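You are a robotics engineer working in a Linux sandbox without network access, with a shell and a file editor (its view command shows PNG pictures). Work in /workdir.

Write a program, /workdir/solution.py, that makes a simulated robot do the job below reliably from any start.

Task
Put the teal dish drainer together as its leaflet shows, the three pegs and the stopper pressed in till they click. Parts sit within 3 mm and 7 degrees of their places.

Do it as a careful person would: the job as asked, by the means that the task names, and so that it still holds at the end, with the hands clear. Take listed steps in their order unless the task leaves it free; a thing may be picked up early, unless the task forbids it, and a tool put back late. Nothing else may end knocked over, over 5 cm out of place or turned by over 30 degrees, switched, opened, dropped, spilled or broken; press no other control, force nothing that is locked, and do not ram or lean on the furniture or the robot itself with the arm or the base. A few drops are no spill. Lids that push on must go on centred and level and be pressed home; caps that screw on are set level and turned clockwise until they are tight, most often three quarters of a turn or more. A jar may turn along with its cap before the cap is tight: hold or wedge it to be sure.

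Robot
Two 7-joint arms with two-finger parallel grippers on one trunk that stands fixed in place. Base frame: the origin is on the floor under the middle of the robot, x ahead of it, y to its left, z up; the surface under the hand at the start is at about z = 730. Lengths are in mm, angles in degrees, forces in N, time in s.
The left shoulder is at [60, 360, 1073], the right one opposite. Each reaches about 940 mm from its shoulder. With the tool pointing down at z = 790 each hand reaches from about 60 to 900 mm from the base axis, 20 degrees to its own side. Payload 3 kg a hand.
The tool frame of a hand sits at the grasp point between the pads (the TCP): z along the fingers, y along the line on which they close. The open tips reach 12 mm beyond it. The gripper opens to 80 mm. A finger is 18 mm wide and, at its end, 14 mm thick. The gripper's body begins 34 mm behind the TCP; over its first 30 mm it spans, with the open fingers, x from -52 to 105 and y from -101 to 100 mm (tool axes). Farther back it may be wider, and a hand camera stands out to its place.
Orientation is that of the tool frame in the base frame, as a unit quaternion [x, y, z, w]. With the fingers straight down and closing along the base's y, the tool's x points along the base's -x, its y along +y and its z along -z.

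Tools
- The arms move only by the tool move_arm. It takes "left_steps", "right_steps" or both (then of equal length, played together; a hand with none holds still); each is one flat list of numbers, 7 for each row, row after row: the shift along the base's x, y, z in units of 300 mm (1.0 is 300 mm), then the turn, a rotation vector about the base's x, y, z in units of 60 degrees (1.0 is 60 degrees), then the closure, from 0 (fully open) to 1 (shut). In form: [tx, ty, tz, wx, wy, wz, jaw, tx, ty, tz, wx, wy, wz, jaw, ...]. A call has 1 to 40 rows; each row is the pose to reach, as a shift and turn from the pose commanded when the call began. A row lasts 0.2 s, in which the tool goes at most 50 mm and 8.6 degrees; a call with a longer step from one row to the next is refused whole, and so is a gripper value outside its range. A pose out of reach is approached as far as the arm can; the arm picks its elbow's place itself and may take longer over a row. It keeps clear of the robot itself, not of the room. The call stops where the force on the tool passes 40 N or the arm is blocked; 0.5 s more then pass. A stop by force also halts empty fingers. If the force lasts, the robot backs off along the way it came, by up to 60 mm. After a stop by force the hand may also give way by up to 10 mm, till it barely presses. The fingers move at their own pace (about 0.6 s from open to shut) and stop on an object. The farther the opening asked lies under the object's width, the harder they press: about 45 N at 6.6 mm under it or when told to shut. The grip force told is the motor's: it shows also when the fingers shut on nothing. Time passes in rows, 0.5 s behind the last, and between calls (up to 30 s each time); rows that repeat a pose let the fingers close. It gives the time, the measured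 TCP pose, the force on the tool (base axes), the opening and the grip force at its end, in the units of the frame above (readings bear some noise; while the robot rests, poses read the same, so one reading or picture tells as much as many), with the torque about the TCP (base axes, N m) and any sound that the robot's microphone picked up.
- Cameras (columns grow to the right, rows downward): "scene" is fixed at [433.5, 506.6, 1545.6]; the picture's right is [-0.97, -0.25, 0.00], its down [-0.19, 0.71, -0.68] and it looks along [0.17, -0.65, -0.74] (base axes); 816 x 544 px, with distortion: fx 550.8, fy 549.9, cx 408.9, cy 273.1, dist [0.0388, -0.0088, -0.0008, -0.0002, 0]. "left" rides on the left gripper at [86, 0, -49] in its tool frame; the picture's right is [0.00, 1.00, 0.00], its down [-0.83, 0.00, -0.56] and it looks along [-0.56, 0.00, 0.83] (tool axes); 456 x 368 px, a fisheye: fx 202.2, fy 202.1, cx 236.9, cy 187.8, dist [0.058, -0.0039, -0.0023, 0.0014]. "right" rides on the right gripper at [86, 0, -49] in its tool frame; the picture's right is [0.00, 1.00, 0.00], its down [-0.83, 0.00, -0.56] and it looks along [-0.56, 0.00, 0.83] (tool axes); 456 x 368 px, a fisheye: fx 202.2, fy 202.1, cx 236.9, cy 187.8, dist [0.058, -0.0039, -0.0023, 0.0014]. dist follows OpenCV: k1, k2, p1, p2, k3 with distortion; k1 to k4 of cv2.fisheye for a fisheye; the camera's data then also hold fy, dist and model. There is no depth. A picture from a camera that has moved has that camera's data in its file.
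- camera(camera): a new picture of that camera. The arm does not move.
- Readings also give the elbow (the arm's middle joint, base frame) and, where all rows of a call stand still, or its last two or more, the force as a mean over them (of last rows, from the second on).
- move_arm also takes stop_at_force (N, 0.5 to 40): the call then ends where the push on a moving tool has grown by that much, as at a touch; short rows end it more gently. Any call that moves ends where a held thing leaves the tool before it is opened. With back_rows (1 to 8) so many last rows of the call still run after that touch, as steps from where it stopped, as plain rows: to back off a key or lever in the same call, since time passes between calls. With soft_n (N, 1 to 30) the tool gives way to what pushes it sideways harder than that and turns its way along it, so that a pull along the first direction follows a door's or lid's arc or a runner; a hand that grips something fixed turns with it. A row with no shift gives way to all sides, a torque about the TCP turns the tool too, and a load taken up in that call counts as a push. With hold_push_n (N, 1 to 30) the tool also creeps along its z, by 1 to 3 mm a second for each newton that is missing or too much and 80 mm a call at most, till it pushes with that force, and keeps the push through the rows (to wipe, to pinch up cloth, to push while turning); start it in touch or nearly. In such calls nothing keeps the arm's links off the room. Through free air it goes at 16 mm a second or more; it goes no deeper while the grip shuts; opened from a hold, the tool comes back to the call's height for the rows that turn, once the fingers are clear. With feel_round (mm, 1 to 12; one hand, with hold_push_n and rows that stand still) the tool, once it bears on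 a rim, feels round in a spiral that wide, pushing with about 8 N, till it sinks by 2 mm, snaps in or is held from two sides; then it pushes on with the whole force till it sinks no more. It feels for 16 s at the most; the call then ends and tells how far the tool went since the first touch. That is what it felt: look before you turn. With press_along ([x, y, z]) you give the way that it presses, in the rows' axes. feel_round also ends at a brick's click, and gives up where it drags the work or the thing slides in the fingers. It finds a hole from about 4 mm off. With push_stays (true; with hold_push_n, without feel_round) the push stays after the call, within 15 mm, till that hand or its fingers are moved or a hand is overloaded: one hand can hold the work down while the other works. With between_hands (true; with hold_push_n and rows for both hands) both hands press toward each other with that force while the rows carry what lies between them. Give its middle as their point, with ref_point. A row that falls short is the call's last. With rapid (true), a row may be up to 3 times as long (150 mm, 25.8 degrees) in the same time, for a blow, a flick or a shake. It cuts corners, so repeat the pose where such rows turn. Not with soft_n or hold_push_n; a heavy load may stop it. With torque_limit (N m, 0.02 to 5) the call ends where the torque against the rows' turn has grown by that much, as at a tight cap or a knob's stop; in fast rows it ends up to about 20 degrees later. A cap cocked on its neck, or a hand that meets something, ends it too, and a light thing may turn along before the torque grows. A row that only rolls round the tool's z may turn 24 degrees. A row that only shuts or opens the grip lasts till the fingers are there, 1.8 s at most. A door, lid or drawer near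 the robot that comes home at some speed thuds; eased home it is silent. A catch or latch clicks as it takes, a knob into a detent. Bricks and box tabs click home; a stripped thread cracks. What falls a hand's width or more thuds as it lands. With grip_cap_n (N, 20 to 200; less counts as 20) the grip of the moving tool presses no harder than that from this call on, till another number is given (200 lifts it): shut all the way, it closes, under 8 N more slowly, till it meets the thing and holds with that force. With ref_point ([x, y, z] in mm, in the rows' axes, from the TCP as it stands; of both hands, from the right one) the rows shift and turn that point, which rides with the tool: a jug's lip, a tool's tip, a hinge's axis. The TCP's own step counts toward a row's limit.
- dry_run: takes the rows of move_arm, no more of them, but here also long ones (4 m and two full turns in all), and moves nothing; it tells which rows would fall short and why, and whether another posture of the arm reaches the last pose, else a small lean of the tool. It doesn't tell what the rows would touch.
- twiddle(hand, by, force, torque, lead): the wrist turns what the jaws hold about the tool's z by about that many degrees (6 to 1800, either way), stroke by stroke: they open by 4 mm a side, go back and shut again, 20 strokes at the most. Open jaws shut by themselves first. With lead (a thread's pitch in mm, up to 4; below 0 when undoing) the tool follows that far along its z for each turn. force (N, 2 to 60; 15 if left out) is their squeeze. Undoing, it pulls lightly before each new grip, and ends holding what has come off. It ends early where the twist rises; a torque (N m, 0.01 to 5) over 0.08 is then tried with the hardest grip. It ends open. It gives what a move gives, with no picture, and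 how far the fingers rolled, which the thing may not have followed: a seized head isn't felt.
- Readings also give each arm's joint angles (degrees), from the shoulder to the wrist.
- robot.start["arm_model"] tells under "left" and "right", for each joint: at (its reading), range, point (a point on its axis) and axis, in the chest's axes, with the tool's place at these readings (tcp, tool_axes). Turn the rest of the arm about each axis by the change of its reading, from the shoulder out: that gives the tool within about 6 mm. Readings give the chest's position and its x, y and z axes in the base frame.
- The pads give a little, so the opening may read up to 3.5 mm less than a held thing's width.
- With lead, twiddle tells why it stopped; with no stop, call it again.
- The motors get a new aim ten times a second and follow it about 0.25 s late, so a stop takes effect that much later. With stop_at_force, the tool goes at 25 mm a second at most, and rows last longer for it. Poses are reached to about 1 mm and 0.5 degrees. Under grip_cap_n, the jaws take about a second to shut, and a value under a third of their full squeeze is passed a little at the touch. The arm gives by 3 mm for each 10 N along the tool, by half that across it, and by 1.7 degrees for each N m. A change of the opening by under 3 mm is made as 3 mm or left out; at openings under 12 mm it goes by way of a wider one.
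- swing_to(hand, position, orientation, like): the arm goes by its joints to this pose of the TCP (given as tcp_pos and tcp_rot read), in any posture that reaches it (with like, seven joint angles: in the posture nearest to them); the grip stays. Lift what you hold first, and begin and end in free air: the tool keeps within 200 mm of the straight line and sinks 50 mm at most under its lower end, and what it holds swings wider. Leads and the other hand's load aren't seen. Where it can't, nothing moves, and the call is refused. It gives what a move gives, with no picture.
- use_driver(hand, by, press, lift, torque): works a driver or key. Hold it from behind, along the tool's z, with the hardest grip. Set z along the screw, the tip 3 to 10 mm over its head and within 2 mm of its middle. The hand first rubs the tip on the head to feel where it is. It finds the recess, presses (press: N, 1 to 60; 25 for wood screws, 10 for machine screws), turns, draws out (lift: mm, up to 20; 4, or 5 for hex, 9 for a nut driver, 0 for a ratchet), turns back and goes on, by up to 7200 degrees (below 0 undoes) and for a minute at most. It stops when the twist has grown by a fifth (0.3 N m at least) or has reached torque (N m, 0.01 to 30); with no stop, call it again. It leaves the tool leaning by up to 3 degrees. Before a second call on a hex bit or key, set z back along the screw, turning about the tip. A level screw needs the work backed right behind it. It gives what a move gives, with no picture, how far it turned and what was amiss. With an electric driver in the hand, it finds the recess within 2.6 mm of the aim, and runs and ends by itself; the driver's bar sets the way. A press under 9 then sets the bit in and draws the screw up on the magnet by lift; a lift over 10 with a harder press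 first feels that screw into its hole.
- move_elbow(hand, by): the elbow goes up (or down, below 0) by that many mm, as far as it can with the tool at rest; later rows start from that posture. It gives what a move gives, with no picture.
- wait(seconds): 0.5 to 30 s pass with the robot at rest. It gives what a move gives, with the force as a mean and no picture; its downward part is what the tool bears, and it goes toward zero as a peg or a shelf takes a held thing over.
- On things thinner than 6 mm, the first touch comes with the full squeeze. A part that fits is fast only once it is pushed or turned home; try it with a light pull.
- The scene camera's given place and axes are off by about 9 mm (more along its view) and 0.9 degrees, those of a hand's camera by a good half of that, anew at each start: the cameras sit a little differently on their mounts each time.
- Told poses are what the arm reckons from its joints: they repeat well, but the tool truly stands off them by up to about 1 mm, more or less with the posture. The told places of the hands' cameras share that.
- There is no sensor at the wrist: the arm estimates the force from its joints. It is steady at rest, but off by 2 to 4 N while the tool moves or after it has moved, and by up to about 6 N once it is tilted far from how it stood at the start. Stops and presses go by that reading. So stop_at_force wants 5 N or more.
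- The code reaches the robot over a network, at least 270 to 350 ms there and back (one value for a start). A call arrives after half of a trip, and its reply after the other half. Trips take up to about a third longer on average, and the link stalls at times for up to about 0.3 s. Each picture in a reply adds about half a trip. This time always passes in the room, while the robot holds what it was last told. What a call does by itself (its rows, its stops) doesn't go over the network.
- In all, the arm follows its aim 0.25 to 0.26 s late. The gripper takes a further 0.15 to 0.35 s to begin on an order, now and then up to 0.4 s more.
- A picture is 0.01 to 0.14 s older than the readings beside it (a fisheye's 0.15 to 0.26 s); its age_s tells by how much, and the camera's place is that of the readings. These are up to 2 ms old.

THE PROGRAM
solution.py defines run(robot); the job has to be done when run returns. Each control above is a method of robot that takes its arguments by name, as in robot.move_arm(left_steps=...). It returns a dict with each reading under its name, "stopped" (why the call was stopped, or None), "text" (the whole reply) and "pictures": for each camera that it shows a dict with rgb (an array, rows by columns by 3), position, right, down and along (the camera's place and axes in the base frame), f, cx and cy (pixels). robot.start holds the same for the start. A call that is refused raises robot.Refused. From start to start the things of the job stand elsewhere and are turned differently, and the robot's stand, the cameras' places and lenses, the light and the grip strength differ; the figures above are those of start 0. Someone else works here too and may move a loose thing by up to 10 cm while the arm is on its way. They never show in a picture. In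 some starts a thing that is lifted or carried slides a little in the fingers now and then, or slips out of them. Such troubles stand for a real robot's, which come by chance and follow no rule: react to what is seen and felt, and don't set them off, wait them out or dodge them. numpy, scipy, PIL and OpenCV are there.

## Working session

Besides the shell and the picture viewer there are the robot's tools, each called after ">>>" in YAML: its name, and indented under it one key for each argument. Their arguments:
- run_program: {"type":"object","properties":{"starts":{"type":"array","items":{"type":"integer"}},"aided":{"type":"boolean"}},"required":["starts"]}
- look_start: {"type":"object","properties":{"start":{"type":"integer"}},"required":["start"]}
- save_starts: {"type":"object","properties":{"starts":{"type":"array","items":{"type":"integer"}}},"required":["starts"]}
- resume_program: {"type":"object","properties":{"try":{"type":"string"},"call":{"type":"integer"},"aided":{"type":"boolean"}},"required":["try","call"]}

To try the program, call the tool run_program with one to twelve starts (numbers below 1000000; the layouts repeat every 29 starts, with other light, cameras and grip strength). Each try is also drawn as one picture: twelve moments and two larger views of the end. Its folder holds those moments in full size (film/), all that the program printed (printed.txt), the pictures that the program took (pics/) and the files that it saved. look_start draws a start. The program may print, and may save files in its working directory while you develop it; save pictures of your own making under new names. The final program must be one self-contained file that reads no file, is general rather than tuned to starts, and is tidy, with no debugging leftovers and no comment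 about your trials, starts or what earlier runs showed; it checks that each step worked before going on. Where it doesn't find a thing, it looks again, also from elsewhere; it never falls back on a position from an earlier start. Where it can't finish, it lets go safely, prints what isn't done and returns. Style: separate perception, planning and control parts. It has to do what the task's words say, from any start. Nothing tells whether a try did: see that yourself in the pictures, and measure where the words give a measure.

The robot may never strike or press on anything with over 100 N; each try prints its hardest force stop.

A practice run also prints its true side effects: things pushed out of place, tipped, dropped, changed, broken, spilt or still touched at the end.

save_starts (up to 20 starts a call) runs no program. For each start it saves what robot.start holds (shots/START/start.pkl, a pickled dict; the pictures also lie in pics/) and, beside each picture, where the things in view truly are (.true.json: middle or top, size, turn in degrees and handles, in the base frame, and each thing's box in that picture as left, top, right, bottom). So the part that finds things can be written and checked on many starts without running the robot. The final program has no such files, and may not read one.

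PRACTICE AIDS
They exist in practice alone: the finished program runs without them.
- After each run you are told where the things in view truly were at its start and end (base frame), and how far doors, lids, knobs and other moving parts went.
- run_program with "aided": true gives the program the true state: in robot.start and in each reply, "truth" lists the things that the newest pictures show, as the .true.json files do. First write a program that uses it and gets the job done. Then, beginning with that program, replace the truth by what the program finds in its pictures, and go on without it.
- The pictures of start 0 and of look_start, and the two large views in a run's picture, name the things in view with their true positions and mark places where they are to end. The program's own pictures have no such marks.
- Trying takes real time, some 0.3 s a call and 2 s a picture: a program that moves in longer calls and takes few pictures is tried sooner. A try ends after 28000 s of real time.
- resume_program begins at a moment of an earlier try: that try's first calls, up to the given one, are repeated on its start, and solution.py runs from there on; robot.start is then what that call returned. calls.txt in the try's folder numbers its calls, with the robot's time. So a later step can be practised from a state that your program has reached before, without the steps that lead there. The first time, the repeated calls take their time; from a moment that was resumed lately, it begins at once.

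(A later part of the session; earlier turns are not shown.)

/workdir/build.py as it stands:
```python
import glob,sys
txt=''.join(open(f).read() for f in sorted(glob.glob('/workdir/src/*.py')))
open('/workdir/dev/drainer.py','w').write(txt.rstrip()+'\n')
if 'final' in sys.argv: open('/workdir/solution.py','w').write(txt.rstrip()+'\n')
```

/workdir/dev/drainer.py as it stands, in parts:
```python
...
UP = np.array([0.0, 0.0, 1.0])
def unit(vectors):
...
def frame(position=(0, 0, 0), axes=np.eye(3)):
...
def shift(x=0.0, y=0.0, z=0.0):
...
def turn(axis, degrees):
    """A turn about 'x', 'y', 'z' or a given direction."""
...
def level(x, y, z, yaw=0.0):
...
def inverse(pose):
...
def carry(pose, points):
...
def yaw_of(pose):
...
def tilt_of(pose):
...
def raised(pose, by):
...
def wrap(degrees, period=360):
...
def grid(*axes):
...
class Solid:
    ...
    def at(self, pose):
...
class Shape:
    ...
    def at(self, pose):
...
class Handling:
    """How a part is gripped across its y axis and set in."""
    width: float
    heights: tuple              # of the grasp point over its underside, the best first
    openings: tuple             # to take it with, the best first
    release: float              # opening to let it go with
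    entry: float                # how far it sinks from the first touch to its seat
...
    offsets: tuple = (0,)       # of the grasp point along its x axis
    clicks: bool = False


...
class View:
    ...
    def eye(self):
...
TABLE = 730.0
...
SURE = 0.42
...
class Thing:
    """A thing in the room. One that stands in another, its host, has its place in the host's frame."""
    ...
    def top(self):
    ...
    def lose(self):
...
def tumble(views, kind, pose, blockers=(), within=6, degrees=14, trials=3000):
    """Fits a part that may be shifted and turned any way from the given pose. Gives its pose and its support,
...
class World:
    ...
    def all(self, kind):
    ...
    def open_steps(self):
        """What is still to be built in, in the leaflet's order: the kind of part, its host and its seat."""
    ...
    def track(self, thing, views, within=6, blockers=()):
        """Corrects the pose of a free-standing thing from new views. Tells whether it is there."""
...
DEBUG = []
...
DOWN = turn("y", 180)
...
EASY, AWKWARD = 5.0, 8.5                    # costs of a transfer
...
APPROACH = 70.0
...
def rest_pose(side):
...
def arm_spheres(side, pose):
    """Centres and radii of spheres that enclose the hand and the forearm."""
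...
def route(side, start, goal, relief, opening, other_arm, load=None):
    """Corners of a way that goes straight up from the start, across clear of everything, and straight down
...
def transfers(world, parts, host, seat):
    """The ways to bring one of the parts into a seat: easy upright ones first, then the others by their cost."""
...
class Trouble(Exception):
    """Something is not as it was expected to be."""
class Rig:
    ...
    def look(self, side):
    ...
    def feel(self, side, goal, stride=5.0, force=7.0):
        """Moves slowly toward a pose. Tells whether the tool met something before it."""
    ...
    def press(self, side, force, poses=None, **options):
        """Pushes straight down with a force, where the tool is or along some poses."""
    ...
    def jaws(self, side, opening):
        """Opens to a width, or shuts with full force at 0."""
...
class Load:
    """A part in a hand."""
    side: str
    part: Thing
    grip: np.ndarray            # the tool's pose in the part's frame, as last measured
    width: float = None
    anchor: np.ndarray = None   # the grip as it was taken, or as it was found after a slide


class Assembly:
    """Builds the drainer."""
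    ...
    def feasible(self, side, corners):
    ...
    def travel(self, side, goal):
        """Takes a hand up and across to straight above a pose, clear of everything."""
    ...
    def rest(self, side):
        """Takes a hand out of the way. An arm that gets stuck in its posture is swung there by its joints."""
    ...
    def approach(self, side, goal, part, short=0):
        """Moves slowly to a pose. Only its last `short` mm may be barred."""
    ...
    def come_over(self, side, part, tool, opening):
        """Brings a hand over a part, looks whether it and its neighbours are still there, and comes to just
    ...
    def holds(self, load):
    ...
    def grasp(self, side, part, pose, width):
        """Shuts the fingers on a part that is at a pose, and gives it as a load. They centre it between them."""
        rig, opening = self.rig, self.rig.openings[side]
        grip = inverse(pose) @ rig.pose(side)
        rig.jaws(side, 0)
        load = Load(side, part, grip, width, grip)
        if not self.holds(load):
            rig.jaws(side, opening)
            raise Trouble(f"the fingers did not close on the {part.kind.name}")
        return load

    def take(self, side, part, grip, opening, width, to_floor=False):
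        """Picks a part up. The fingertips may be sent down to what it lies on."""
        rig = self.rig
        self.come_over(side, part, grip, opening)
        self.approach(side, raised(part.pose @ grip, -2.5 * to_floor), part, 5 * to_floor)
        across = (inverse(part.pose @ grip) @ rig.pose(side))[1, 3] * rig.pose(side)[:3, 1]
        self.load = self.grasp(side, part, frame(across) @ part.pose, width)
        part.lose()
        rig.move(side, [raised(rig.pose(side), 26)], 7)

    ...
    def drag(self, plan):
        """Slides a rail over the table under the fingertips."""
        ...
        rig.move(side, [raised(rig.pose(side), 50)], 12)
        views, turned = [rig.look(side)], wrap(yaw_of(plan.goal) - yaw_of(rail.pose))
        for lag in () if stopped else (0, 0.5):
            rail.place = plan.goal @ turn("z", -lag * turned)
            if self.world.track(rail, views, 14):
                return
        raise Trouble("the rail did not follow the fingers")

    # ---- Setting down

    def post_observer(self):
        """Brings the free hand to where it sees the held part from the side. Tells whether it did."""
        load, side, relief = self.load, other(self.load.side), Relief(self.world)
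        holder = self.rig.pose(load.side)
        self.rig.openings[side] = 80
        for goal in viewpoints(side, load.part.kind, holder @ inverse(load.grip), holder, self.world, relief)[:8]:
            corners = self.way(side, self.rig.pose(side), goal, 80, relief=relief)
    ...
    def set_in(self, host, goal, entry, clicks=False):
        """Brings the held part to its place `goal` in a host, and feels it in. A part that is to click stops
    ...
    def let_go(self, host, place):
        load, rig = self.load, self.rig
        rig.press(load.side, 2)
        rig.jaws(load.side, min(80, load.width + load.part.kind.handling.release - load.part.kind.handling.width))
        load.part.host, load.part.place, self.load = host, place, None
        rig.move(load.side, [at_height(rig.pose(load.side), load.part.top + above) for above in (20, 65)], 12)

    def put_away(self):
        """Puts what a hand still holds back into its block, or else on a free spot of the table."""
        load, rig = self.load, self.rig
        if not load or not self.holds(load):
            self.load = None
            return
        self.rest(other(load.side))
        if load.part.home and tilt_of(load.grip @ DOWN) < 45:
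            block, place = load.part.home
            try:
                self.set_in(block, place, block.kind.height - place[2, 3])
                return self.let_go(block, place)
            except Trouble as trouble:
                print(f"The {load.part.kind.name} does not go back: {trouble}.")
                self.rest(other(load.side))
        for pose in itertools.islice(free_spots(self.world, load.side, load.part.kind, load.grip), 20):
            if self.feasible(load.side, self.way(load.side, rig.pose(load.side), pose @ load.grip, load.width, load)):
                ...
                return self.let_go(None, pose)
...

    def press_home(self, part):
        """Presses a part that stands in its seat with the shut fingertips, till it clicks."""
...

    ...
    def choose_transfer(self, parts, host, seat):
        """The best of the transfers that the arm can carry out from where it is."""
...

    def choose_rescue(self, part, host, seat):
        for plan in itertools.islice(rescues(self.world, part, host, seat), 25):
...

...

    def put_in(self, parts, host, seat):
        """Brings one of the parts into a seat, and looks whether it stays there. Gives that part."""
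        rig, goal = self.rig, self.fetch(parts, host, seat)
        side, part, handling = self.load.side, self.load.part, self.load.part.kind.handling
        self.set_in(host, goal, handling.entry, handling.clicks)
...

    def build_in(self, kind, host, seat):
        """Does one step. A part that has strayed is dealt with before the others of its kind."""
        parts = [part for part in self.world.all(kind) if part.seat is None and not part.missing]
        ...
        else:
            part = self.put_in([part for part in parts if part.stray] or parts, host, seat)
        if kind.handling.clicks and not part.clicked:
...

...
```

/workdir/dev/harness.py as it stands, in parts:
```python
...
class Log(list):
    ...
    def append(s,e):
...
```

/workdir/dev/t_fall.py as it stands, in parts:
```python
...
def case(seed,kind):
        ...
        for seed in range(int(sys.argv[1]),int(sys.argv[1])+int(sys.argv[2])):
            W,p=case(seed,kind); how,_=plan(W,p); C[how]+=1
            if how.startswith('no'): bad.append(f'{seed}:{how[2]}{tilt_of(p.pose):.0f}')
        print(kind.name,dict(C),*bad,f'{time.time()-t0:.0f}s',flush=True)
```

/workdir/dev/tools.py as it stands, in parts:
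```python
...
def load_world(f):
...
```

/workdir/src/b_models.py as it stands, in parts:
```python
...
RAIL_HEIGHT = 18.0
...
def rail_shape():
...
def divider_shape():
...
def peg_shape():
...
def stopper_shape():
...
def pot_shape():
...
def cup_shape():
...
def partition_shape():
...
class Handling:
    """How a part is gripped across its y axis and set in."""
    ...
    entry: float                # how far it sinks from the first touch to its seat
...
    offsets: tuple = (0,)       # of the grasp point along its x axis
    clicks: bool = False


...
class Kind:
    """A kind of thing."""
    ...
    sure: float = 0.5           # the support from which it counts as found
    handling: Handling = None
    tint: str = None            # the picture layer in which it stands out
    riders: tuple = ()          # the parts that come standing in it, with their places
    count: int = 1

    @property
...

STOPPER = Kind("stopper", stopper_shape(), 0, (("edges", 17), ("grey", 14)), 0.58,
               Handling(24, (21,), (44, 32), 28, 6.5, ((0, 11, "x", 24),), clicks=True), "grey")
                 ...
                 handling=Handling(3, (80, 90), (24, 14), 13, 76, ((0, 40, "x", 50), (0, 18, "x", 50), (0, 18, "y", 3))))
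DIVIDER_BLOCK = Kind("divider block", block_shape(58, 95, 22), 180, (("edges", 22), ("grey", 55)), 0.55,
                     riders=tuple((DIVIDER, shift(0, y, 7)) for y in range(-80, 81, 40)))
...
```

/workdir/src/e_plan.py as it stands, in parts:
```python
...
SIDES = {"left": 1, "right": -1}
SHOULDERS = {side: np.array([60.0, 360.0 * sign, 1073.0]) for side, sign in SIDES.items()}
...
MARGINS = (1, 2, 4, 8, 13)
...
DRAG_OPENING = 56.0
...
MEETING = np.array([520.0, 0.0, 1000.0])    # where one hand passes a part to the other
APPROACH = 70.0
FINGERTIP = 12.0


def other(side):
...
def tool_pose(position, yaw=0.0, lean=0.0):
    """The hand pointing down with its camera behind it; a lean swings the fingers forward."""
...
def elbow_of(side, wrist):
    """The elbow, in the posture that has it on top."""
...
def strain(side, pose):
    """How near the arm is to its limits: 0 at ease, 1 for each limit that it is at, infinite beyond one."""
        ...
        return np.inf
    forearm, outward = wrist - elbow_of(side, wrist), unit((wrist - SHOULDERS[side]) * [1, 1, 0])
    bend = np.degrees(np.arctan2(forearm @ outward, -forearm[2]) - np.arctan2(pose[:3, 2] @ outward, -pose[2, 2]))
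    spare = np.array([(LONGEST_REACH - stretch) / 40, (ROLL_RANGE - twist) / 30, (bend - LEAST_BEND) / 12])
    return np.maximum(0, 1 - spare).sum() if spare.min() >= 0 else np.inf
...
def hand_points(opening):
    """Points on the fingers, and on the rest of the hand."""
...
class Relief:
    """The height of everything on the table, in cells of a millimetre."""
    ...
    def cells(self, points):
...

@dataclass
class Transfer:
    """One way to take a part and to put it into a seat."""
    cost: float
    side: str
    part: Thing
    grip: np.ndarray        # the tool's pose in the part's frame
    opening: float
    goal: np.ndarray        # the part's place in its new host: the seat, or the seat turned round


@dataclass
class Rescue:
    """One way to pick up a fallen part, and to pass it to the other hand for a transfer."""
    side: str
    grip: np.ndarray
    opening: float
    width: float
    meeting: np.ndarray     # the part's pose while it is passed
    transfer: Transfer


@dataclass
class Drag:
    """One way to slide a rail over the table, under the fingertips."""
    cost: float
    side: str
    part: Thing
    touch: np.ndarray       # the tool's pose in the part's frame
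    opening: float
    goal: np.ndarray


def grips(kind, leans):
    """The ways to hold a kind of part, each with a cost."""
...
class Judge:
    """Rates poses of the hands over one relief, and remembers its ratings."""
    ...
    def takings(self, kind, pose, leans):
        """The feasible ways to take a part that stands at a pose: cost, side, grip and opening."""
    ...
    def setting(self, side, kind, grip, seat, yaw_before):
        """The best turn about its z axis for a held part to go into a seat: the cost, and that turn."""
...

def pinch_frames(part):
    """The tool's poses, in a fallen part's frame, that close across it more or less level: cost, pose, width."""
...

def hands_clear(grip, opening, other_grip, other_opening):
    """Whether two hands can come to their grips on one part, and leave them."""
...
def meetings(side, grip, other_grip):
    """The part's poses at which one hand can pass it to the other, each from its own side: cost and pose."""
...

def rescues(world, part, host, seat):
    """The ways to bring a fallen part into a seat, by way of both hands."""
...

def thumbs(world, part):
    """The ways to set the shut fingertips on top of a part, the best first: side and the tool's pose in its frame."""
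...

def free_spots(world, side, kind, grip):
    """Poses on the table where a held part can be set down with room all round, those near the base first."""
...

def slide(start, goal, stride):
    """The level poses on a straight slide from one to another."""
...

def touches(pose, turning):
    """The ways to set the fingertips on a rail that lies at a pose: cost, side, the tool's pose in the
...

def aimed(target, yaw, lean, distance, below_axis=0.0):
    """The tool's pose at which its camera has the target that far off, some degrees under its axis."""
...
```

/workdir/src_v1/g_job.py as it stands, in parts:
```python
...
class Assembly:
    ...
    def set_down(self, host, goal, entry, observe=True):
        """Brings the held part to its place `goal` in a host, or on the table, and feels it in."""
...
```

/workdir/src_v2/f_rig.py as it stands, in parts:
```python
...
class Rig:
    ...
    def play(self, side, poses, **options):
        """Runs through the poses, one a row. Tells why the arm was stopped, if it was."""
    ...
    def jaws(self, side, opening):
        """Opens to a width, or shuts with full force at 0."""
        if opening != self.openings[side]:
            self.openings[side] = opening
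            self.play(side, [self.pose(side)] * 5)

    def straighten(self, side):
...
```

```bash
cd /workdir; export OMP_NUM_THREADS=1; cp -r src src_v3; cat dev/t_plan.py; python3 - <<'E'
s=open('src/b_models.py').read()
old=s[s.index("STOPPER = Kind("):s.index("DIVIDER_BLOCK = ")]
new='''STOPPER = Kind("stopper", stopper_shape(), 0, (("edges", 17), ("grey", 14)), 0.58, "grey",
               Handling(24, (21,), (44, 32), 28, 6.5, clicks=True),
               pinches=((0, 11, "x", 24), (0, 9, "z", 18)))
RAIL = Kind("rail", rail_shape(), 180, (("edges", RAIL_HEIGHT),), 0.6, count=2,
            handling=Handling(20, (15, 17.5), (38, 30, 25), 24, 11, offsets=(0, -20, 20, -40, 40, -60, 60)),
            pinches=((42, 9, "z", 18), (66, 9, "z", 18), (0, 9, "z", 18)))
DIVIDER = Kind("divider", divider_shape(), 180, tint="grey",
               handling=Handling(6, (72.5,), (24, 16), 13, 15),
               pinches=((40, 4, "x", 6), (0, 49, "z", 68), (40, 27, "y", 6), (0, 27, "y", 6)))
PEG = Kind("peg", peg_shape(), 0, tint="grey",
           handling=Handling(14, (72, 80, 88), (34, 24), 22, 14, clicks=True),
           pinches=((0, 42, "x", 14), (0, 24, "x", 14), (0, 60, "x", 14), (0, 77, "x", 14)))
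POT = Kind("brush pot", pot_shape(), 0, (("edges", 60),), 0.5, "grey",
           Handling(46, (44, 52, 60), (68, 56), 52, 7),
           pinches=((0, 14, "x", 46), (0, 45, "x", 46), (0, 30, "z", 60)))
CUP = Kind("cutlery cup", cup_shape(), 90, (("edges", 84.5),), 0.5, "grey",
           Handling(58, (68, 76, 84), (80, 68), 64, 7),
           pinches=((0, 30, "x", 58), (0, 14, "x", 58), (0, 65, "x", 58)))
PARTITION = Kind("partition", partition_shape(), 180, tint="orange",
                 handling=Handling(3, (80, 90), (24, 14), 13, 76),
                 pinches=((0, 40, "x", 50), (0, 18, "x", 50), (0, 72, "x", 50), (0, 18, "y", 3)))
'''
s=s.replace(old,new)
s=s.replace("    pinches: tuple              # where else to take it if it has fallen over: x, z, closing axis and width\n","")
s=s.replace('''    handling: Handling = None
    tint: str = None            # the picture layer in which it stands out
''','''    tint: str = None            # the picture layer in which it stands out
    handling: Handling = None
    pinches: tuple = ()         # where to take it if it has fallen over: x, z, the closing axis and the width
''')
open('src/b_models.py','w').write(s)

s=open('src/e_plan.py').read()
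old=s[s.index("@dataclass\nclass Rescue:"):s.index("def grips(")]
new='''@dataclass
class Pinch:
    """One way to pick a part up as it lies."""
    cost: float
    side: str
    part: Thing
    grip: np.ndarray
    opening: float
    width: float
    swing: np.ndarray       # how the closing fingers turn the part square to themselves, in its frame


@dataclass
class Rescue:
    """One way to pick up a fallen part, and to pass it to the other hand for a transfer."""
    pinch: Pinch
    meeting: np.ndarray     # the part's pose while it is passed
    transfer: Transfer


@dataclass
class Drag:
    """One way to slide a part under the fingertips. Its footing is a level frame under its middle."""
    cost: float
    side: str
    part: Thing
    footing: np.ndarray     # in the part's frame
    touch: np.ndarray       # the tool's pose on the footing
    opening: float
    goal: np.ndarray        # of the footing


'''
s=s.replace(old,new)
old=s[s.index("def pinch_frames("):s.index("def hands_clear(")]
new='''def pinch_frames(kind, pose, skews):
    """The grips that close more or less level across a part that lies at a pose: cost, grip, width and swing."""
    up, spins = pose[2, :3], np.arange(0, 360 if kind.period else 180, kind.period or 15)
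    for x, z, axis, width in kind.pinches:
        for spin, way in itertools.product(spins if x or axis != "z" else (0,), (-1, 1)):
            turned = turn("z", spin)
            point, closing = carry(turned, (x, 0, z)), way * turned[:3, "xyz".index(axis)]
            if abs(up @ closing) > 0.4:
                continue
            down = unit((up @ closing) * closing - up)
            upright = frame(point, np.column_stack([np.cross(closing, down), closing, down]))
            for lean, skew in itertools.product((0, -15, 15, -30, 30, -45, 45), skews):
                cost = 8 * abs(up @ closing) + abs(lean) / 15 + abs(skew) / 8
                yield cost, upright @ turn("y", lean), width, frame(point) @ turn(up, skew) @ frame(-point)


def pinchings(judge, cleared, part, pose, skews=(0,)):
    """The feasible ways to pinch a part that lies at a pose. `cleared` judges without the part, as the fingers
    also need room to close. Fingers that come askew turn the part as they close, which needs room too."""
    def rating(side, tool, opening, width):
        cost = judge.cost(side, tool, opening)
        return cost if np.isfinite(cost) and cleared.relief.room(carry(tool, hand_points(width)[0]), 1.0) else np.inf

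    for cost, deepest, width, swing in pinch_frames(part.kind, pose, skews):
        askew = not np.allclose(swing, np.eye(4))
        if askew and not cleared.relief.room(carry(pose @ swing, part.kind.shape.skin), -3):
            continue
        for side, gape in itertools.product(SIDES, (36, 24) if askew else (22, 12, 6)):
            opening, best = min(80, width + gape), None
            for back in np.arange(11.5, -0.1, -1 if width > 10 else -0.5):
                grip = deepest @ shift(z=-back)
                more = rating(side, pose @ swing @ grip, opening, width)
                if np.isinf(more):
                    break
                way = Pinch(cost + more + back / 2 + 10 / gape, side, part, grip, opening, width, swing)
                best = way if not best or way.cost < best.cost else best
            if best:
                yield best


def pinches(world, part):
    """The ways to pick a free-lying part up, the best first."""
    judge, cleared = Judge(Relief(world)), Judge(Relief(world, [part]))
    ways = list(pinchings(judge, cleared, part, part.pose)) or list(pinchings(judge, cleared, part, part.pose, SKEWS))
    ways += [Pinch(cost, side, part, grip, opening, part.kind.handling.width, np.eye(4))
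             for cost, side, grip, opening in judge.takings(part.kind, part.pose, (0, -20, 20))]
    return sorted(ways, key=lambda way: way.cost)


'''
s=s.replace(old,new)
s=s.replace("APPROACH = 70.0\n","APPROACH = 70.0\nSKEWS = (-15, 15, -28, 28, -40, 40)\n")
old=s[s.index("def rescues("):s.index("def thumbs(")]
new='''def rescues(world, ways, host, seat):
    """The ways to follow one of the ways to pinch a part with a transfer by the other hand."""
    cleared = Judge(Relief(world, [way.part for way in ways[:1]]))
    for pinch in ways[:60]:
        kind, taker, found = pinch.part.kind, other(pinch.side), []
        for cost, grip in grips(kind, (0,)):
            more, spin = cleared.setting(taker, kind, grip, host.pose @ seat, 0)
            for opening in kind.handling.openings if np.isfinite(more) else ():
                if hands_clear(pinch.grip, pinch.width + 10, grip, opening):
                    transfer = Transfer(cost + more - opening / 10, taker, pinch.part, grip, opening, seat @ turn("z", spin))
                    found += [(transfer.cost + strained, Rescue(pinch, meeting, transfer))
                              for strained, meeting in meetings(pinch.side, pinch.grip, grip)]
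                    break
        yield from (rescue for _, rescue in sorted(found, key=lambda pair: pair[0])[:3])


'''
s=s.replace(old,new)
old=s[s.index("def free_spots("):s.index("def slide(")]
new='''def free_spots(world, side, part, grip, stance):
    """Poses at which a held part can be set down on the table, tilted as in `stance`, the roomiest first."""
    judge, kind, tipped = Judge(Relief(world, [part])), part.kind, frame(axes=stance[:3, :3])
    points = np.vstack([kind.shape.corners, carry(grip @ shift(z=1.5), hand_points(80)[0])])
    tipped = frame(-carry(tipped, (0, 0, kind.height / 2)) * [1, 1, 0] - carry(tipped, points)[:, 2].min() * UP) @ tipped
    heights = judge.relief.grown[1]
    room = np.minimum(ndimage.distance_transform_edt(heights < TABLE + 40),
                      ndimage.distance_transform_edt(heights < TABLE + 3) + 50).clip(max=135)
    places = grid(np.arange(420, 760, 30), np.arange(-400, 401, 32))
    for x, y in sorted(places, key=lambda at: np.hypot(at[0] - 550, at[1]) / 12 - room[tuple(judge.relief.cells(at))]):
        for yaw in range(0, 360, 45):
            pose = level(x, y, TABLE, yaw) @ tipped
            if judge.relief.room(carry(pose, kind.shape.skin) + UP, 0) == MARGINS[-1]:
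                if judge.cost(side, pose @ grip, 80) < 5:
                    yield pose


'''
s=s.replace(old,new)
old=s[s.index("def touches("):s.index("def aimed(")]
new='''def touches(footing, half_length, top, turning):
    """The ways to set the fingertips on a part that lies along a footing's x axis: cost, side, the tool's pose
    on the footing, and opening. Open fingers in line with the part can turn it; shut ones reach farther."""
    ways = [(abs(lean) / 25 + abs(offset) / 25, side, offset, spin, lean, DRAG_OPENING)
            for side, offset, spin, lean in itertools.product(SIDES, (0, -30, 30), (-90, 90), range(-35, 36, 7))
            if abs(offset) + 42 < half_length]
    for side, offset, askew in itertools.product(() if turning else SIDES, (0, -35, 35, -65, 65), ASKEW):
        x, y = carry(inverse(footing), SHOULDERS[side])[:2]
        spin = np.degrees(np.arctan2(-y, offset - x)) + askew
        for lean in (14, 26, -14, -26, -35, -43) if abs(offset) + 10 < half_length else ():
            cost = 1 + abs(lean) / 25 + abs(offset) / 40 + abs(askew) / 50
            ways.append((cost, side, offset, spin + 180 * (lean < 0), lean, 0))
    for cost, side, offset, spin, lean, opening in sorted(ways):
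        tip = shift(-9 * np.sign(lean), 0, -FINGERTIP)
        yield cost, side, tool_pose((offset, 0, top), spin, lean) @ tip, opening


class Dragging:
    """Plans how to slide a low part to where a hand can take it easily. One that would roll goes lengthways."""
    STEP, TURN, FARTHEST = 20.0, 15.0, 7.0
    MOVES = [(x, y, 0) for x in (-1, 0, 1) for y in (-1, 0, 1) if x or y] + [(0, 0, -1), (0, 0, 1)]

    def __init__(self, world, part):
        self.part, self.judge = part, Judge(Relief(world, [part]))
        skin, lying_down = part.kind.shape.skin, tilt_of(part.pose) % 180 > 45 and part.kind not in (RAIL, DIVIDER)
        along = part.pose[:2, 2 if lying_down else 0]
        self.start = level(*carry(part.pose, (0, 0, part.kind.height / 2))[:2], TABLE, np.degrees(np.arctan2(*along[::-1])))
        self.lie = inverse(self.start) @ part.pose
        self.points = carry(self.lie, skin)
        self.size = self.points[:, 0].max(), self.points[np.hypot(*self.points[:, :2].T) < 12, 2].max(initial=0)
        self.moves = [(-1, 0, 0), (1, 0, 0)] if lying_down and not part.kind.period else self.MOVES

    def footing(self, node):
        return self.start @ level(self.STEP * node[0], self.STEP * node[1], 0, self.TURN * node[2])

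    def room(self, footing):
        on_table = 380 < footing[0, 3] < 950 and abs(footing[1, 3]) < 420
        return self.judge.relief.room(carry(footing, self.points), -3) if on_table else 0

    def ease(self, footing):
        """The least cost of taking the part up from there."""
        judge, pose = self.judge, footing @ self.lie
        costs = [way[0] for way in judge.takings(self.part.kind, pose, (0,))]
        return min(costs or [way.cost for way in pinchings(judge, judge, self.part, pose)], default=np.inf)

    def stretch(self, start, goal):
        """The ways to make one straight slide."""
        way = slide(start, goal, 14)
        if min(map(self.room, way)) >= min(4, max(1, self.room(start))):
            for cost, side, touch, opening in touches(start, *self.size, abs(wrap(yaw_of(goal) - yaw_of(start))) > 1):
                costs = (self.judge.cost(side, footing @ touch, opening) for footing in [start] + way[::-1])
                if all(map(np.isfinite, costs)):
                    cost += self.judge.cost(side, start @ touch, opening)
                    yield Drag(cost, side, self.part, inverse(self.lie), touch, opening, goal)

    def search(self):
        """The cheapest way over a lattice of footings: its cost, and its footings after the first."""
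        best, frontier, done = (np.inf, []), [(0, [(0, 0, 0)])], set()
        while frontier and frontier[0][0] < min(self.FARTHEST, best[0] - 3):
            cost, nodes = heapq.heappop(frontier)
            footing = self.footing(nodes[-1])
            if nodes[-1] in done or len(nodes) > 1 and not any(self.stretch(self.footing(nodes[-2]), footing)):
                continue
            done.add(nodes[-1])
            if len(nodes) > 1 and self.room(footing) >= 8 and (total := cost + 2 * self.ease(footing)) < best[0]:
                best = total, [self.footing(node) for node in nodes[1:]]
            for move in self.moves:
                price = 0.3 * np.hypot(*move[:2]) + 0.6 * abs(move[2]) + 1 / max(self.room(footing), 1)
                heapq.heappush(frontier, (cost + price, nodes + [tuple(np.add(nodes[-1], move))]))
        return best


def drags(world, parts):
    """The ways to make the first stretch of the easiest slide of one of the parts, the best first."""
    planners = [Dragging(world, part) for part in parts if part.top < TABLE + 60]
    for (_, footings), planner in sorted(((each.search(), each) for each in planners), key=lambda pair: pair[0][0]):
        for goal in footings[::-1]:
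            if ways := sorted(planner.stretch(planner.start, goal), key=lambda drag: drag.cost):
                return ways
    return []


'''
s=s.replace(old,new)
s=s.replace("SKEWS = (","ASKEW = (0, -25, 25, -55, 55, -85, 85)\nSKEWS = (")
open('src/e_plan.py','w').write(s)
E
python3 build.py
```

```text
from tools import *
import sys
only=[a for a in sys.argv[1:] if not a.isdigit()]
for s in [int(a) for a in sys.argv[1:] if a.isdigit()]:
    W=load_world(f'worlds/{s}.pkl'); o=f'{s}: '; t0=time.time()
    for kind,hk,seats in STEPS:
        seats=list(seats); host=W.all(hk)[0]
        if kind is DIVIDER: seats=sorted(seats,key=lambda seat:-(W.all(BASE)[0].pose@seat)[1,3])
        while seats:
            parts=[t for t in W.all(kind) if t.seat is None]
            if only and kind.name[:3] not in only:
                parts[0].host,parts[0].place,parts[0].seat=host,seats[0],seats.pop(0); continue
            t=next(transfers(W,parts,host,seats[0]),None)
            for _ in range(4):
              if kind is RAIL and (not t or t.cost>AWKWARD):
                t1=time.time(); d=drags(W,parts); o+=f'[was {t.cost if t else 99:.1f} {time.time()-t1:.0f}s '
                if d: d=d[0]; o+=f'DRAG {d.side[0]}{d.cost:.1f} {d.part.pose[:2,3].round()}->{d.goal[:2,3].round()} r{wrap(yaw_of(d.goal)-yaw_of(d.part.pose)):.0f} l{tilt_of(d.touch@DOWN):.0f} o{d.opening:.0f}'.replace('.',''); d.part.place=d.goal; t=next(transfers(W,parts,host,seats[0]),None)
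                o+='] '
                if not d: break
            if t:
                p=t.part; g=t.grip; lean=tilt_of(g@DOWN); oth=other(t.side); hov=raised(host.pose@t.goal,kind.handling.entry+HOVER)
                r=route(t.side,p.pose@g,hov@g,Relief(W,[p]),p.kind.handling.width,arm_spheres(oth,rest_pose(oth)),carry(inverse(g),kind.shape.skin))
                p.host,p.place=None,NOWHERE; vp=viewpoints(oth,kind,hov,hov@g,W,Relief(W))
                if t.cost>5 or r is None or not vp: o+=f"{kind.name[:3]} {t.side[0]}{t.cost:.1f}"+(f"/l{lean:.0f}" if lean>1 else '')+(f"/o{g[0,3]:.0f}" if g[0,3] else '')+(' NOROUTE' if r is None else '')+('' if vp else ' NOVIEW')+' '
                goal=t.goal
            else: p=parts[0]; goal=seats[0]; o+=f'{kind.name[:3]} NONE{p.pose[:2,3].round()} '
            p.host,p.place,p.seat=host,goal,seats.pop(0)
    print(o,round(time.time()-t0),flush=True)
```

```bash
cd /workdir; export OMP_NUM_THREADS=1; python3 - <<'E'
s=open('src/e_plan.py').read()
s=s.replace("tilt_of(part.pose) % 180 > 45 and part.kind not in (RAIL, DIVIDER)","abs(part.pose[2, 2]) < 0.7 and part.kind not in (RAIL, DIVIDER)")
open('src/e_plan.py','w').write(s)

s=open('src/g_job.py').read()
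s=s.replace('''    anchor: np.ndarray = None   # the grip as it was taken, or as it was found after a slide
''','''    anchor: np.ndarray = None   # the grip as it was taken, or as it was found after a slide
    stance: np.ndarray = None   # the part's pose when the fingers closed on it
''')
s=s.replace("load = Load(side, part, grip, width, grip)","load = Load(side, part, grip, width, grip, pose)")
old=s[s.index("    def take(self"):s.index("    # ---- Setting down")]
new='''    def take(self, side, part, grip, opening, width, swing=None):
        """Picks a part up. For a pinch, which has a swing, the fingertips go down to what the part lies on."""
        rig, swing, deeper = self.rig, np.eye(4) if swing is None else swing, 0 if swing is None else 2.5
        self.come_over(side, part, swing @ grip, opening)
        pose = part.pose @ swing
        self.approach(side, raised(pose @ grip, -deeper), part, 2 * deeper)
        across = (inverse(pose @ grip) @ rig.pose(side))[1, 3] * rig.pose(side)[:3, 1]
        self.load = self.grasp(side, part, frame(across) @ pose, width)
        part.lose()
        rig.move(side, [raised(rig.pose(side), 26)], 7)

    def pinch(self, way):
        self.take(way.side, way.part, way.grip, way.opening, way.width, way.swing)

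    def rescue(self, plan):
        """Picks a fallen part up and passes it to the other hand, which takes it by its top."""
        rig, transfer = self.rig, plan.transfer
        giver, taker, part = plan.pinch.side, transfer.side, transfer.part
        self.pinch(plan.pinch)
        self.travel(giver, plan.meeting @ plan.pinch.grip)
        rig.move(giver, [plan.meeting @ plan.pinch.grip])
        rig.openings[taker] = transfer.opening
        before = transfer.grip @ shift(z=-APPROACH)
        self.travel(taker, plan.meeting @ before)
        rig.move(taker, [plan.meeting @ before])
        views = [rig.look(side) for side in SIDES]
        pose, borne = tumble(views, part.kind, rig.pose(giver) @ inverse(self.load.grip), within=4, degrees=8)
        DEBUG.append(("NOTE meet", round(borne, 2), inverse(plan.meeting) @ pose))
        if borne < SURE or not self.holds(self.load):
            raise Trouble(f"the {part.kind.name} is not to be seen in the {giver} hand")
        rig.move(taker, [pose @ before], 15)
        self.approach(taker, pose @ transfer.grip, part)
        self.load = self.grasp(taker, part, rig.pose(taker) @ inverse(transfer.grip), part.kind.handling.width)
        self.load.stance = np.eye(4)
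        rig.jaws(giver, min(80, plan.pinch.width + 10))
        rig.move(giver, [rig.pose(giver) @ shift(z=-2 * APPROACH)], 15)
        self.rest(giver)

    def drag(self, plan):
        """Slides a part under the fingertips."""
        rig, side, part = self.rig, plan.side, plan.part
        self.come_over(side, part, plan.footing @ plan.touch, plan.opening)
        start = part.pose @ plan.footing
        rig.feel(side, raised(start @ plan.touch, -5), 2, 5)
        rig.press(side, 8)
        if abs((rig.pose(side) - start @ plan.touch)[2, 3]) > (8 if part.stray else 3.5):
            raise Trouble(f"the fingertips did not land on the {part.kind.name}")
        way = slide(start, plan.goal, 7) + [plan.goal] * 2
        stopped = rig.press(side, 8, [footing @ plan.touch for footing in way])
        rig.move(side, [raised(rig.pose(side), 50)], 12)
        views, turned = [rig.look(side)], wrap(yaw_of(plan.goal) - yaw_of(start))
        for lag in () if stopped else (0, 0.5):
            part.place = plan.goal @ turn("z", -lag * turned) @ inverse(plan.footing)
            if self.world.track(part, views, 14):
                return
        raise Trouble(f"the {part.kind.name} did not follow the fingers")

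'''
s=s.replace(old,new)
old=s[s.index("    def put_away(self):"):s.index("    def press_home(")]
new='''    def set_down(self, suits=None):
        """Sets the held part on a free spot of the table; on one that suits, if there is such a test and spot."""
        load, rig = self.load, self.rig
        spots = list(itertools.islice(free_spots(self.world, load.side, load.part, load.grip, load.stance), 40))
        for pose in itertools.chain(filter(suits, spots) if suits else (), spots):
            if self.feasible(load.side, self.way(load.side, rig.pose(load.side), pose @ load.grip, load.width, load)):
                self.travel(load.side, pose @ load.grip)
                rig.feel(load.side, raised(pose @ load.grip, -3), 4)
                return self.let_go(None, pose)
        raise Trouble(f"there is no place to put the {load.part.kind.name} down")

    def put_away(self):
        """Puts what a hand still holds back into its block, or else on the table."""
        load = self.load
        if not load or not self.holds(load):
            self.load = None
            return
        self.rest(other(load.side))
        if load.part.home and tilt_of(load.grip @ DOWN) < 45:
            block, place = load.part.home
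            try:
                self.set_in(block, place, block.kind.height - place[2, 3])
                return self.let_go(block, place)
            except Trouble as trouble:
                print(f"The {load.part.kind.name} does not go back: {trouble}.")
                self.rest(other(load.side))
        self.set_down()

'''
s=s.replace(old,new)
s=s.replace("rig.jaws(load.side, min(80, load.width + load.part.kind.handling.release - load.part.kind.handling.width))","rig.jaws(load.side, min(80, load.width + load.part.kind.handling.release))")
old=s[s.index("    def choose_rescue("):s.index("    def put_in(")]
new='''    def can_pinch(self, pinch, then=()):
        there = self.way(pinch.side, self.rig.pose(pinch.side), pinch.part.pose @ pinch.swing @ pinch.grip, pinch.opening)
        return bool(there) and self.feasible(pinch.side, there + [there[-2], *then])

    def choose_rescue(self, ways, host, seat):
        for plan in itertools.islice(rescues(self.world, ways, host, seat), 25):
            transfer = plan.transfer
            setting = raised(host.pose @ transfer.goal @ transfer.grip, 100)
            if self.can_pinch(plan.pinch, [plan.meeting @ plan.pinch.grip]):
                if self.feasible(transfer.side, [plan.meeting @ transfer.grip, setting]):
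                    return plan
        return None

    def move_into_the_open(self, ways, host, seat):
        """Picks a part up in one of the ways, and sets it down where it can be taken for its seat.
        Tells whether it did."""
        pinch = next(filter(self.can_pinch, ways[:15]), None)
        if pinch:
            DEBUG.append(("plan", ("RELOCATE", pinch.side, round(pinch.cost, 1)), pinch.grip))
            self.pinch(pinch)
            self.set_down(lambda pose: can_be_brought(self.world, Thing(pinch.part.kind, pose), host, seat))
            self.rest(pinch.side)
        return bool(pinch)

    def bring_nearer(self, parts):
        """Slides one of the parts to where it is easier to take. Tells whether it did."""
        for plan in drags(self.world, parts)[:10]:
            start = plan.part.pose @ plan.footing
            there = self.way(plan.side, self.rig.pose(plan.side), start @ plan.touch, plan.opening)
            if there and self.feasible(plan.side, there + [plan.goal @ plan.touch]):
                DEBUG.append(("plan", ("DRAG", plan.side, round(plan.cost, 1), plan.opening, plan.goal[:2, 3].round()), plan.touch))
                self.drag(plan)
                self.rest(plan.side)
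                return True
        return False

    def fetch(self, parts, host, seat):
        """Gets one of the parts into a hand, if need be after moving it. Gives the place in the host to which
        that hand can bring it, or None if no hand gets at any of them."""
        kind, loose = parts[0].kind, [part for part in parts if part.host is None]
        transfer = self.choose_transfer(parts, host, seat)
        for _ in range(6):
            if transfer and (transfer.cost < AWKWARD or kind is not RAIL) or not loose:
                break
            ways = pinches(self.world, loose[0]) if not transfer and (kind is not RAIL or loose[0].stray) else []
            if plan := self.choose_rescue(ways, host, seat):
                DEBUG.append(("plan", ("RESCUE", plan.pinch.side, round(plan.pinch.cost, 1), plan.pinch.opening), plan.pinch.grip))
                self.rescue(plan)
                return plan.transfer.goal
            if not (self.move_into_the_open(ways, host, seat) or self.bring_nearer(loose)):
                break
            transfer = self.choose_transfer(parts, host, seat)
        if transfer:
            DEBUG.append(("plan", (kind.name, transfer.side, round(transfer.cost, 1)), transfer.grip))
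            self.take(transfer.side, transfer.part, transfer.grip, transfer.opening, kind.handling.width)
        return transfer and transfer.goal

'''
s=s.replace(old,new)
s=s.replace('''        """Brings one of the parts into a seat, and looks whether it stays there. Gives that part."""
        rig, goal = self.rig, self.fetch(parts, host, seat)
        side, part''','''        """Brings one of the parts into a seat, one that has strayed if possible, and looks whether it stays
        there. Gives that part."""
        for some in [[part] for part in parts if part.stray] + [[part for part in parts if not part.stray]]:
            if some and (goal := self.fetch(some, host, seat)) is not None:
                break
        else:
            raise Trouble(f"no hand can get at the {parts[0].kind.name}")
        rig = self.rig
        side, part''')
s=s.replace('''        """Does one step. A part that has strayed is dealt with before the others of its kind."""''','''        """Does one step."""''')
s=s.replace("part = self.put_in([part for part in parts if part.stray] or parts, host, seat)","part = self.put_in(parts, host, seat)")
open('src/g_job.py','w').write(s)

s=open('src/b_models.py').read()
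s=s.replace("release: float              # opening to let it go with","release: float              # by how much the fingers open to let it go")
for a,b in (("(44, 32), 28,","(44, 32), 4,"),("(38, 30, 25), 24,","(38, 30, 25), 4,"),("(24, 16), 13,","(24, 16), 7,"),("(34, 24), 22,","(34, 24), 8,"),("(68, 56), 52,","(68, 56), 6,"),("(80, 68), 64,","(80, 68), 6,"),("(24, 14), 13,","(24, 14), 10,")):
    assert a in s; s=s.replace(a,b)
open('src/b_models.py','w').write(s)

s=open('src/e_plan.py').read()
s=s.replace('''def thumbs(''','''def can_be_brought(world, part, host, seat):
    """Whether a part, were it in the world too, could be brought into a seat by one hand or by both."""
    world = copy.copy(world)
    world.things = world.things + [part]
    return any(transfers(world, [part], host, seat)) or any(rescues(world, pinches(world, part), host, seat))


def thumbs(''')
open('src/e_plan.py','w').write(s)
E
python3 build.py; cat > dev/t_resc.py <<'E'
"""recovery plans for saved worlds with a stray part (mirrors Assembly.fetch)"""
from tools import *
import drainer
def plan(W,t,depth=0):
    k,host,seat=[s for s in W.open_steps() if s[0] is t.kind][0]
    def way(side,a,b,op,load=None):
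        pts=carry(inverse(load),k.shape.skin) if load is not None else None
        return route(side,a,b,Relief(W,[t] if load is not None else ()),op,arm_spheres(other(side),rest_pose(other(side))),pts)
    for tr in itertools.islice(transfers(W,[t],host,seat),10):
        a,b=t.pose@tr.grip,host.pose@tr.goal@tr.grip
        if way(tr.side,rest_pose(tr.side),a,tr.opening) and way(tr.side,a,b,k.handling.width,tr.grip): return 'T'
    ways=pinches(W,t); ok=lambda p:way(p.side,rest_pose(p.side),t.pose@p.swing@p.grip,p.opening); sk=lambda p:'' if np.allclose(p.swing,np.eye(4)) else 's'
    for p in itertools.islice(rescues(W,ways,host,seat),25):
        if ok(p.pinch): return 'R'+sk(p.pinch)
    if depth>2: return 'X'
    p=next(filter(ok,ways[:15]),None)
    if p:
        st=t.pose@p.swing; t.lose(); S=list(itertools.islice(free_spots(W,p.side,t,p.grip,st),40))
        q=next((q for q in S if can_be_brought(W,Thing(k,q),host,seat)),None)
        if q is None: return 'M'+sk(p)+f'X{len(S)}'
        t.place=q; return 'M'+sk(p)+plan(W,t,depth+1)
    for d in drags(W,[t])[:10]:
        if way(d.side,rest_pose(d.side),t.pose@d.footing@d.touch,d.opening):
            t.place=d.goal@inverse(d.footing); return 'D'+plan(W,t,depth+1)
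    return 'X'
if __name__=='__main__':
    for f in sys.argv[1:]:
        W=load_world(f); t=[t for t in W.things if t.stray][0]; t0=time.time()
        print(f[-11:-4],t.kind.name,round(tilt_of(t.pose)),plan(W,t),f'{time.time()-t0:.0f}s',flush=True)
E
python3 - <<'E'
s=open('/workdir/dev/t_fall.py').read()
s=s.replace("how,_=plan(W,p); C[how]+=1","tl=tilt_of(p.pose); how=plan(W,p); C[how]+=1").replace("if how.startswith('no'): bad.append(f'{seed}:{how[2]}{tilt_of(p.pose):.0f}')","if 'X' in how: bad.append(f'{seed}:{how}/{tl:.0f}')")
open('/workdir/dev/t_fall.py','w').write(s)
E
(timeout 1500 ./py dev/t_fall.py 0 24 sto div bru par > /tmp/a.txt 2>&1 & timeout 1500 ./py dev/t_fall.py 0 24 rai peg cut > /tmp/b.txt 2>&1; wait); cat /tmp/a.txt /tmp/b.txt
```

```text
Still running in the background as job /tmp/bash_jobs.1000/8782bbe9e245 (pid 6775).
```

```bash
cat /tmp/a.txt /tmp/b.txt
```

```text
rail {'R': 11, 'T': 12, 'DT': 1} 29s
peg {'MR': 5, 'R': 11, 'DR': 2, 'DDDX': 1, 'Rs': 2, 'X': 3} 6:DDDX/90 9:X/90 18:X/90 20:X/90 111s
cutlery cup {'R': 11, 'MR': 3, 'T': 10} 32s
```

```bash
cd /workdir; export OMP_NUM_THREADS=1; kill -- -$(cat /tmp/bash_jobs.1000/8782bbe9e245/pid); cat > /tmp/s7.py <<'E'
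from t_fall import *
W,p=case(16,STOPPER); print(p.pose); k,host,seat=W.open_steps()[0]
t0=time.time(); ways=pinches(W,p); print(len(ways),time.time()-t0)
w=ways[0]; print(w.side,w.grip,w.opening,w.width)
for c,g in grips(STOPPER,(0,)):
    print(round(yaw_of(g)),[hands_clear(w.grip,w.width+10,g,o) for o in (44,32)],len(list(meetings(w.side,w.grip,g))),end='; ')
E
./py /tmp/s7.py;  timeout 500 ./py dev/t_fall.py 0 24 div bru par
```

```text
[[   0.32   -0.95   -0.    760.67]
 [  -0.95   -0.32   -0.   -153.55]
 [   0.      0.     -1.    748.  ]
 [   0.      0.      0.      1.  ]]
24 0.654365062713623
right [[ 0.26  0.97  0.   -0.  ]
 [-0.97  0.26 -0.    0.  ]
 [-0.    0.    1.    5.5 ]
 [ 0.    0.    0.    1.  ]] 46 24
180 [True, True] 0; -165 [True, True] 0; -150 [True, True] 0; -135 [True, False] 0; -120 [False, False] 0; -105 [False, False] 0; -90 [False, False] 0; -75 [False, False] 0; -60 [False, False] 0; -45 [False, False] 0; -30 [False, False] 0; -15 [True, False] 0; 0 [True, True] 0; 15 [True, True] 0; 30 [True, True] 0; 45 [True, False] 0; 60 [False, False] 0; 75 [False, False] 0; 90 [False, False] 0; 105 [False, False] 0; 120 [False, False] 0; 135 [False, False] 0; 150 [False, False] 0; 165 [True, False] 0; divider {'R': 18, 'MsR': 3, 'DR': 1, 'MR': 1, 'DMR': 1} 247s
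brush pot {'R': 19, 'T': 4, 'MR': 1} 107s
```

```bash
cd /workdir; export OMP_NUM_THREADS=1; python3 - <<'E'
s=open('src/e_plan.py').read()
old=s[s.index("    forearm, outward = wrist - elbow_of"):s.index("    spare = np.array([(LONGEST")]
new='''    aside = unit(np.cross(UP, wrist - SHOULDERS[side]))
    inward = np.cross(aside, unit(wrist - elbow_of(side, wrist)))
    bend, sideways = np.degrees(np.arcsin(np.clip([inward, aside] @ pose[:3, 2], -1, 1)))
    bend += max(0, abs(sideways) - 30)
'''
s=s.replace(old,new)
open('src/e_plan.py','w').write(s)
s=open('dev/t_fall.py').read()
s=s.replace("how=plan(W,p); C[how]+=1","t1=time.time(); how=plan(W,p); C[how]+=1; print(seed,how,round(time.time()-t1),end='; ',file=sys.stderr,flush=True)")
open('dev/t_fall.py','w').write(s)
E
python3 build.py; cat > /tmp/s8.py <<'E'
from tools import *
for x,l in ((500,0),(500,20),(500,30),(700,30),(500,-30)): print(x,l,strain('left',tool_pose((x,100,760),0,l)),end='; ')
E
./py /tmp/s8.py; ./py /tmp/s7.py | tail -1 | cut -c1-100; (timeout 280 ./py dev/t_fall.py 0 24 sto > /tmp/a.txt 2>&1 & timeout 280 ./py dev/t_fall.py 0 24 par > /tmp/b.txt 2>&1; wait); cat /tmp/a.txt; echo; cat /tmp/b.txt
```

```text
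500 0 0.0; 500 20 inf; 500 30 inf; 700 30 0.7035339418640578; 500 -30 0.0; 180 [True, True] 1; -165 [True, True] 1; -150 [True, True] 1; -135 [True, False] 1; -120 [False, Fal
0 T 1; 1 T 0; 2 R 2; 3 R 1; 4 R 1; 5 T 1; 6 DT 6; 7 MsR 13; 8 T 0; 9 X 1; 10 MT 2; 11 Rs 3; 12 R 5; 13 T 1; 14 T 0; 15 T 0; 16 R 1; 17 MT 3; 18 Rs 1; 19 R 2; 20 MR 9; 21 T 0; 22 R 6; 23 T 0; stopper {'T': 9, 'R': 7, 'DT': 1, 'MsR': 1, 'X': 1, 'MT': 2, 'Rs': 2, 'MR': 1} 9:X/90 62s

0 R 1; 1 DMR 16; 2 R 1; 3 MR 2; 4 R 1; 5 MR 2; 6 R 1; 7 MR 3; 8 R 1; 9 R 1; 10 R 1; 11 DR 216; 12 MR 2; 13 MR 2; 14 R 2; 15 R 1; 16 R 1; 17 Rs 1; 18 R 1; 19 DR 15; 20 R 1; 21 MR 3; 22 MR 2; 23 Rs 1; partition {'R': 12, 'DMR': 1, 'MR': 7, 'DR': 2, 'Rs': 2} 276s
```

```bash
cd /workdir; export OMP_NUM_THREADS=1; sed -i 's/d.part.place=d.goal;/d.part.place=d.goal@inverse(d.footing);/' dev/t_plan.py; python3 - <<'E'
s=open('src/f_rig.py').read()
s=s.replace('''        """Opens to a width, or shuts with full force at 0."""
        if opening != self.openings[side]:
            self.openings[side] = opening
            self.play(side, [self.pose(side)] * 5)
''','''        """Opens to a width, or shuts with full force at 0. A stop by force halts the fingers, so they try twice."""
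        if opening != self.openings[side]:
            self.openings[side] = opening
            if self.play(side, [self.pose(side)] * 5):
                self.play(side, [self.pose(side)] * 5)
''')
open('src/f_rig.py','w').write(s)
E
python3 build.py
(timeout 560 ./py dev/t_plan.py $(seq 0 14) > /tmp/a.txt 2>&1 & timeout 560 ./py dev/t_plan.py $(seq 15 28) > /tmp/b.txt 2>&1; wait); cat /tmp/a.txt /tmp/b.txt | cut -c1-260
```

```text
0: [was 99.0 1s DRAG r21 [ 799 -100]->[ 759 -104] r0 l7 o56]  8
1: rai l8.3/l10/o60  6
2: [was 9.6 7s DRAG l20 [793  28]->[753  47] r0 l21 o56] [was 99.0 2s DRAG l31 [832   9]->[751  48] r0 l35 o56]  16
3: rai l6.3/l10 [was 99.0 12s DRAG l63 [911 241]->[836 378] r0 l28 o56]  18
4: rai r7.3/l10/o20 [was 99.0 1s DRAG l50 [839  40]->[771  91] r0 l26 o0]  7
5: [was 10.6 4s DRAG l18 [804  92]->[770 186] r30 l14 o56]  10
6: sto r8.2/l30 [was 99.0 6s DRAG r41 [841 -85]->[761 -77] r-15 l35 o56] [was 99.0 8s DRAG r61 [ 902 -119]->[861 -80] r0 l35 o0] [was 99.0 5s DRAG r47 [861 -80]->[761 -81] r-15 l35 o56]  25
7: [was 9.8 4s DRAG l58 [796 -32]->[783  69] r0 l14 o0] cut r5.8/l20  10
8: rai r7.9/l10 [was 99.0 2s DRAG r31 [831  -3]->[779 112] r0 l35 o56]  7
9: [was 99.0 1s DRAG l24 [845 120]->[785 126] r0 l21 o56]  9
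10: rai l8.1/l20/o-20 [was 99.0 10s DRAG l40 [878 244]->[814 382] r0 l26 o0]  16
11: sto r5.8 [was 99.0 5s DRAG l70 [789 -12]->[833 184] r0 l26 o0] [was 99.0 4s DRAG l59 [833 184]->[813 348] r0 l14 o0]  15
12: sto r5.2/l20 rai r5.1/o20 rai l8.2/l10/o-60  8
13: [was 99.0 1s DRAG l26 [850 277]->[810 278] r0 l14 o56]  6
14: [was 99.0 14s DRAG l60 [878 237]->[851 356] r0 l26 o0] rai l8.5/o60 [was 99.0 10s DRAG l85 [884 -58]->[875 -19] r0 l43 o0] [was 99.0 12s DRAG l65 [875 -19]->[866  20] r0 l26 o0] [was 99.0 14s DRAG l51 [866  20]->[857  59] r-30 l35 o56] [was 99.0 17s DRAG l
15: [was 99.0 2s DRAG l27 [846 233]->[808 172] r0 l7 o56] [was 99.0 1s DRAG l15 [808 172]->[788 172] r0 l7 o56] peg r5.3/l20 peg l5.2/l20  11
16: rai l5.2 [was 99.0 1s DRAG l32 [843  37]->[760  70] r0 l35 o56]  7
17: [was 99.0 6s DRAG l20 [805  53]->[760 -85] r0 l21 o56] [was 99.0 2s DRAG l31 [842  31]->[762 -49] r0 l35 o56]  14
18: rai l7.1/l20 [was 99.0 2s DRAG r27 [845 -68]->[766 -90] r-15 l35 o56]  8
19: [was 99.0 2s DRAG l21 [805  50]->[765  91] r0 l21 o56] rai l5.2/l10 [was 99.0 1s DRAG l35 [842  30]->[762  70] r0 l28 o56]  9
20: [was 10.5 1s DRAG r36 [797  58]->[ 777 -242] r0 l28 o56] rai r6.2/l10/o-40 [was 99.0 1s DRAG l25 [835  73]->[795  93] r0 l28 o56] div l5.5/l10  10
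21: rai l7.9/l10/o40 [was 99.0 4s DRAG l52 [895 337]->[813 415] r0 l26 o0]  9
22: [was 99.0 1s DRAG l28 [838  55]->[765 108] r0 l35 o56]  7
23: rai l5.2 [was 99.0 1s DRAG l25 [843 178]->[779 144] r0 l21 o56]  7
24: [was 99.0 1s DRAG l22 [824  83]->[763 101] r0 l21 o56]  7
25: sto r5.5/l20 rai l5.8 rai l7.8/l10/o40  6
26: [was 99.0 1s DRAG l22 [835 114]->[775 113] r0 l21 o56]  7
27: rai l5.9 [was 99.0 1s DRAG l26 [842  65]->[762  71] r0 l35 o56]  8
28: rai l5.3 bru r6.4/l30  7
```

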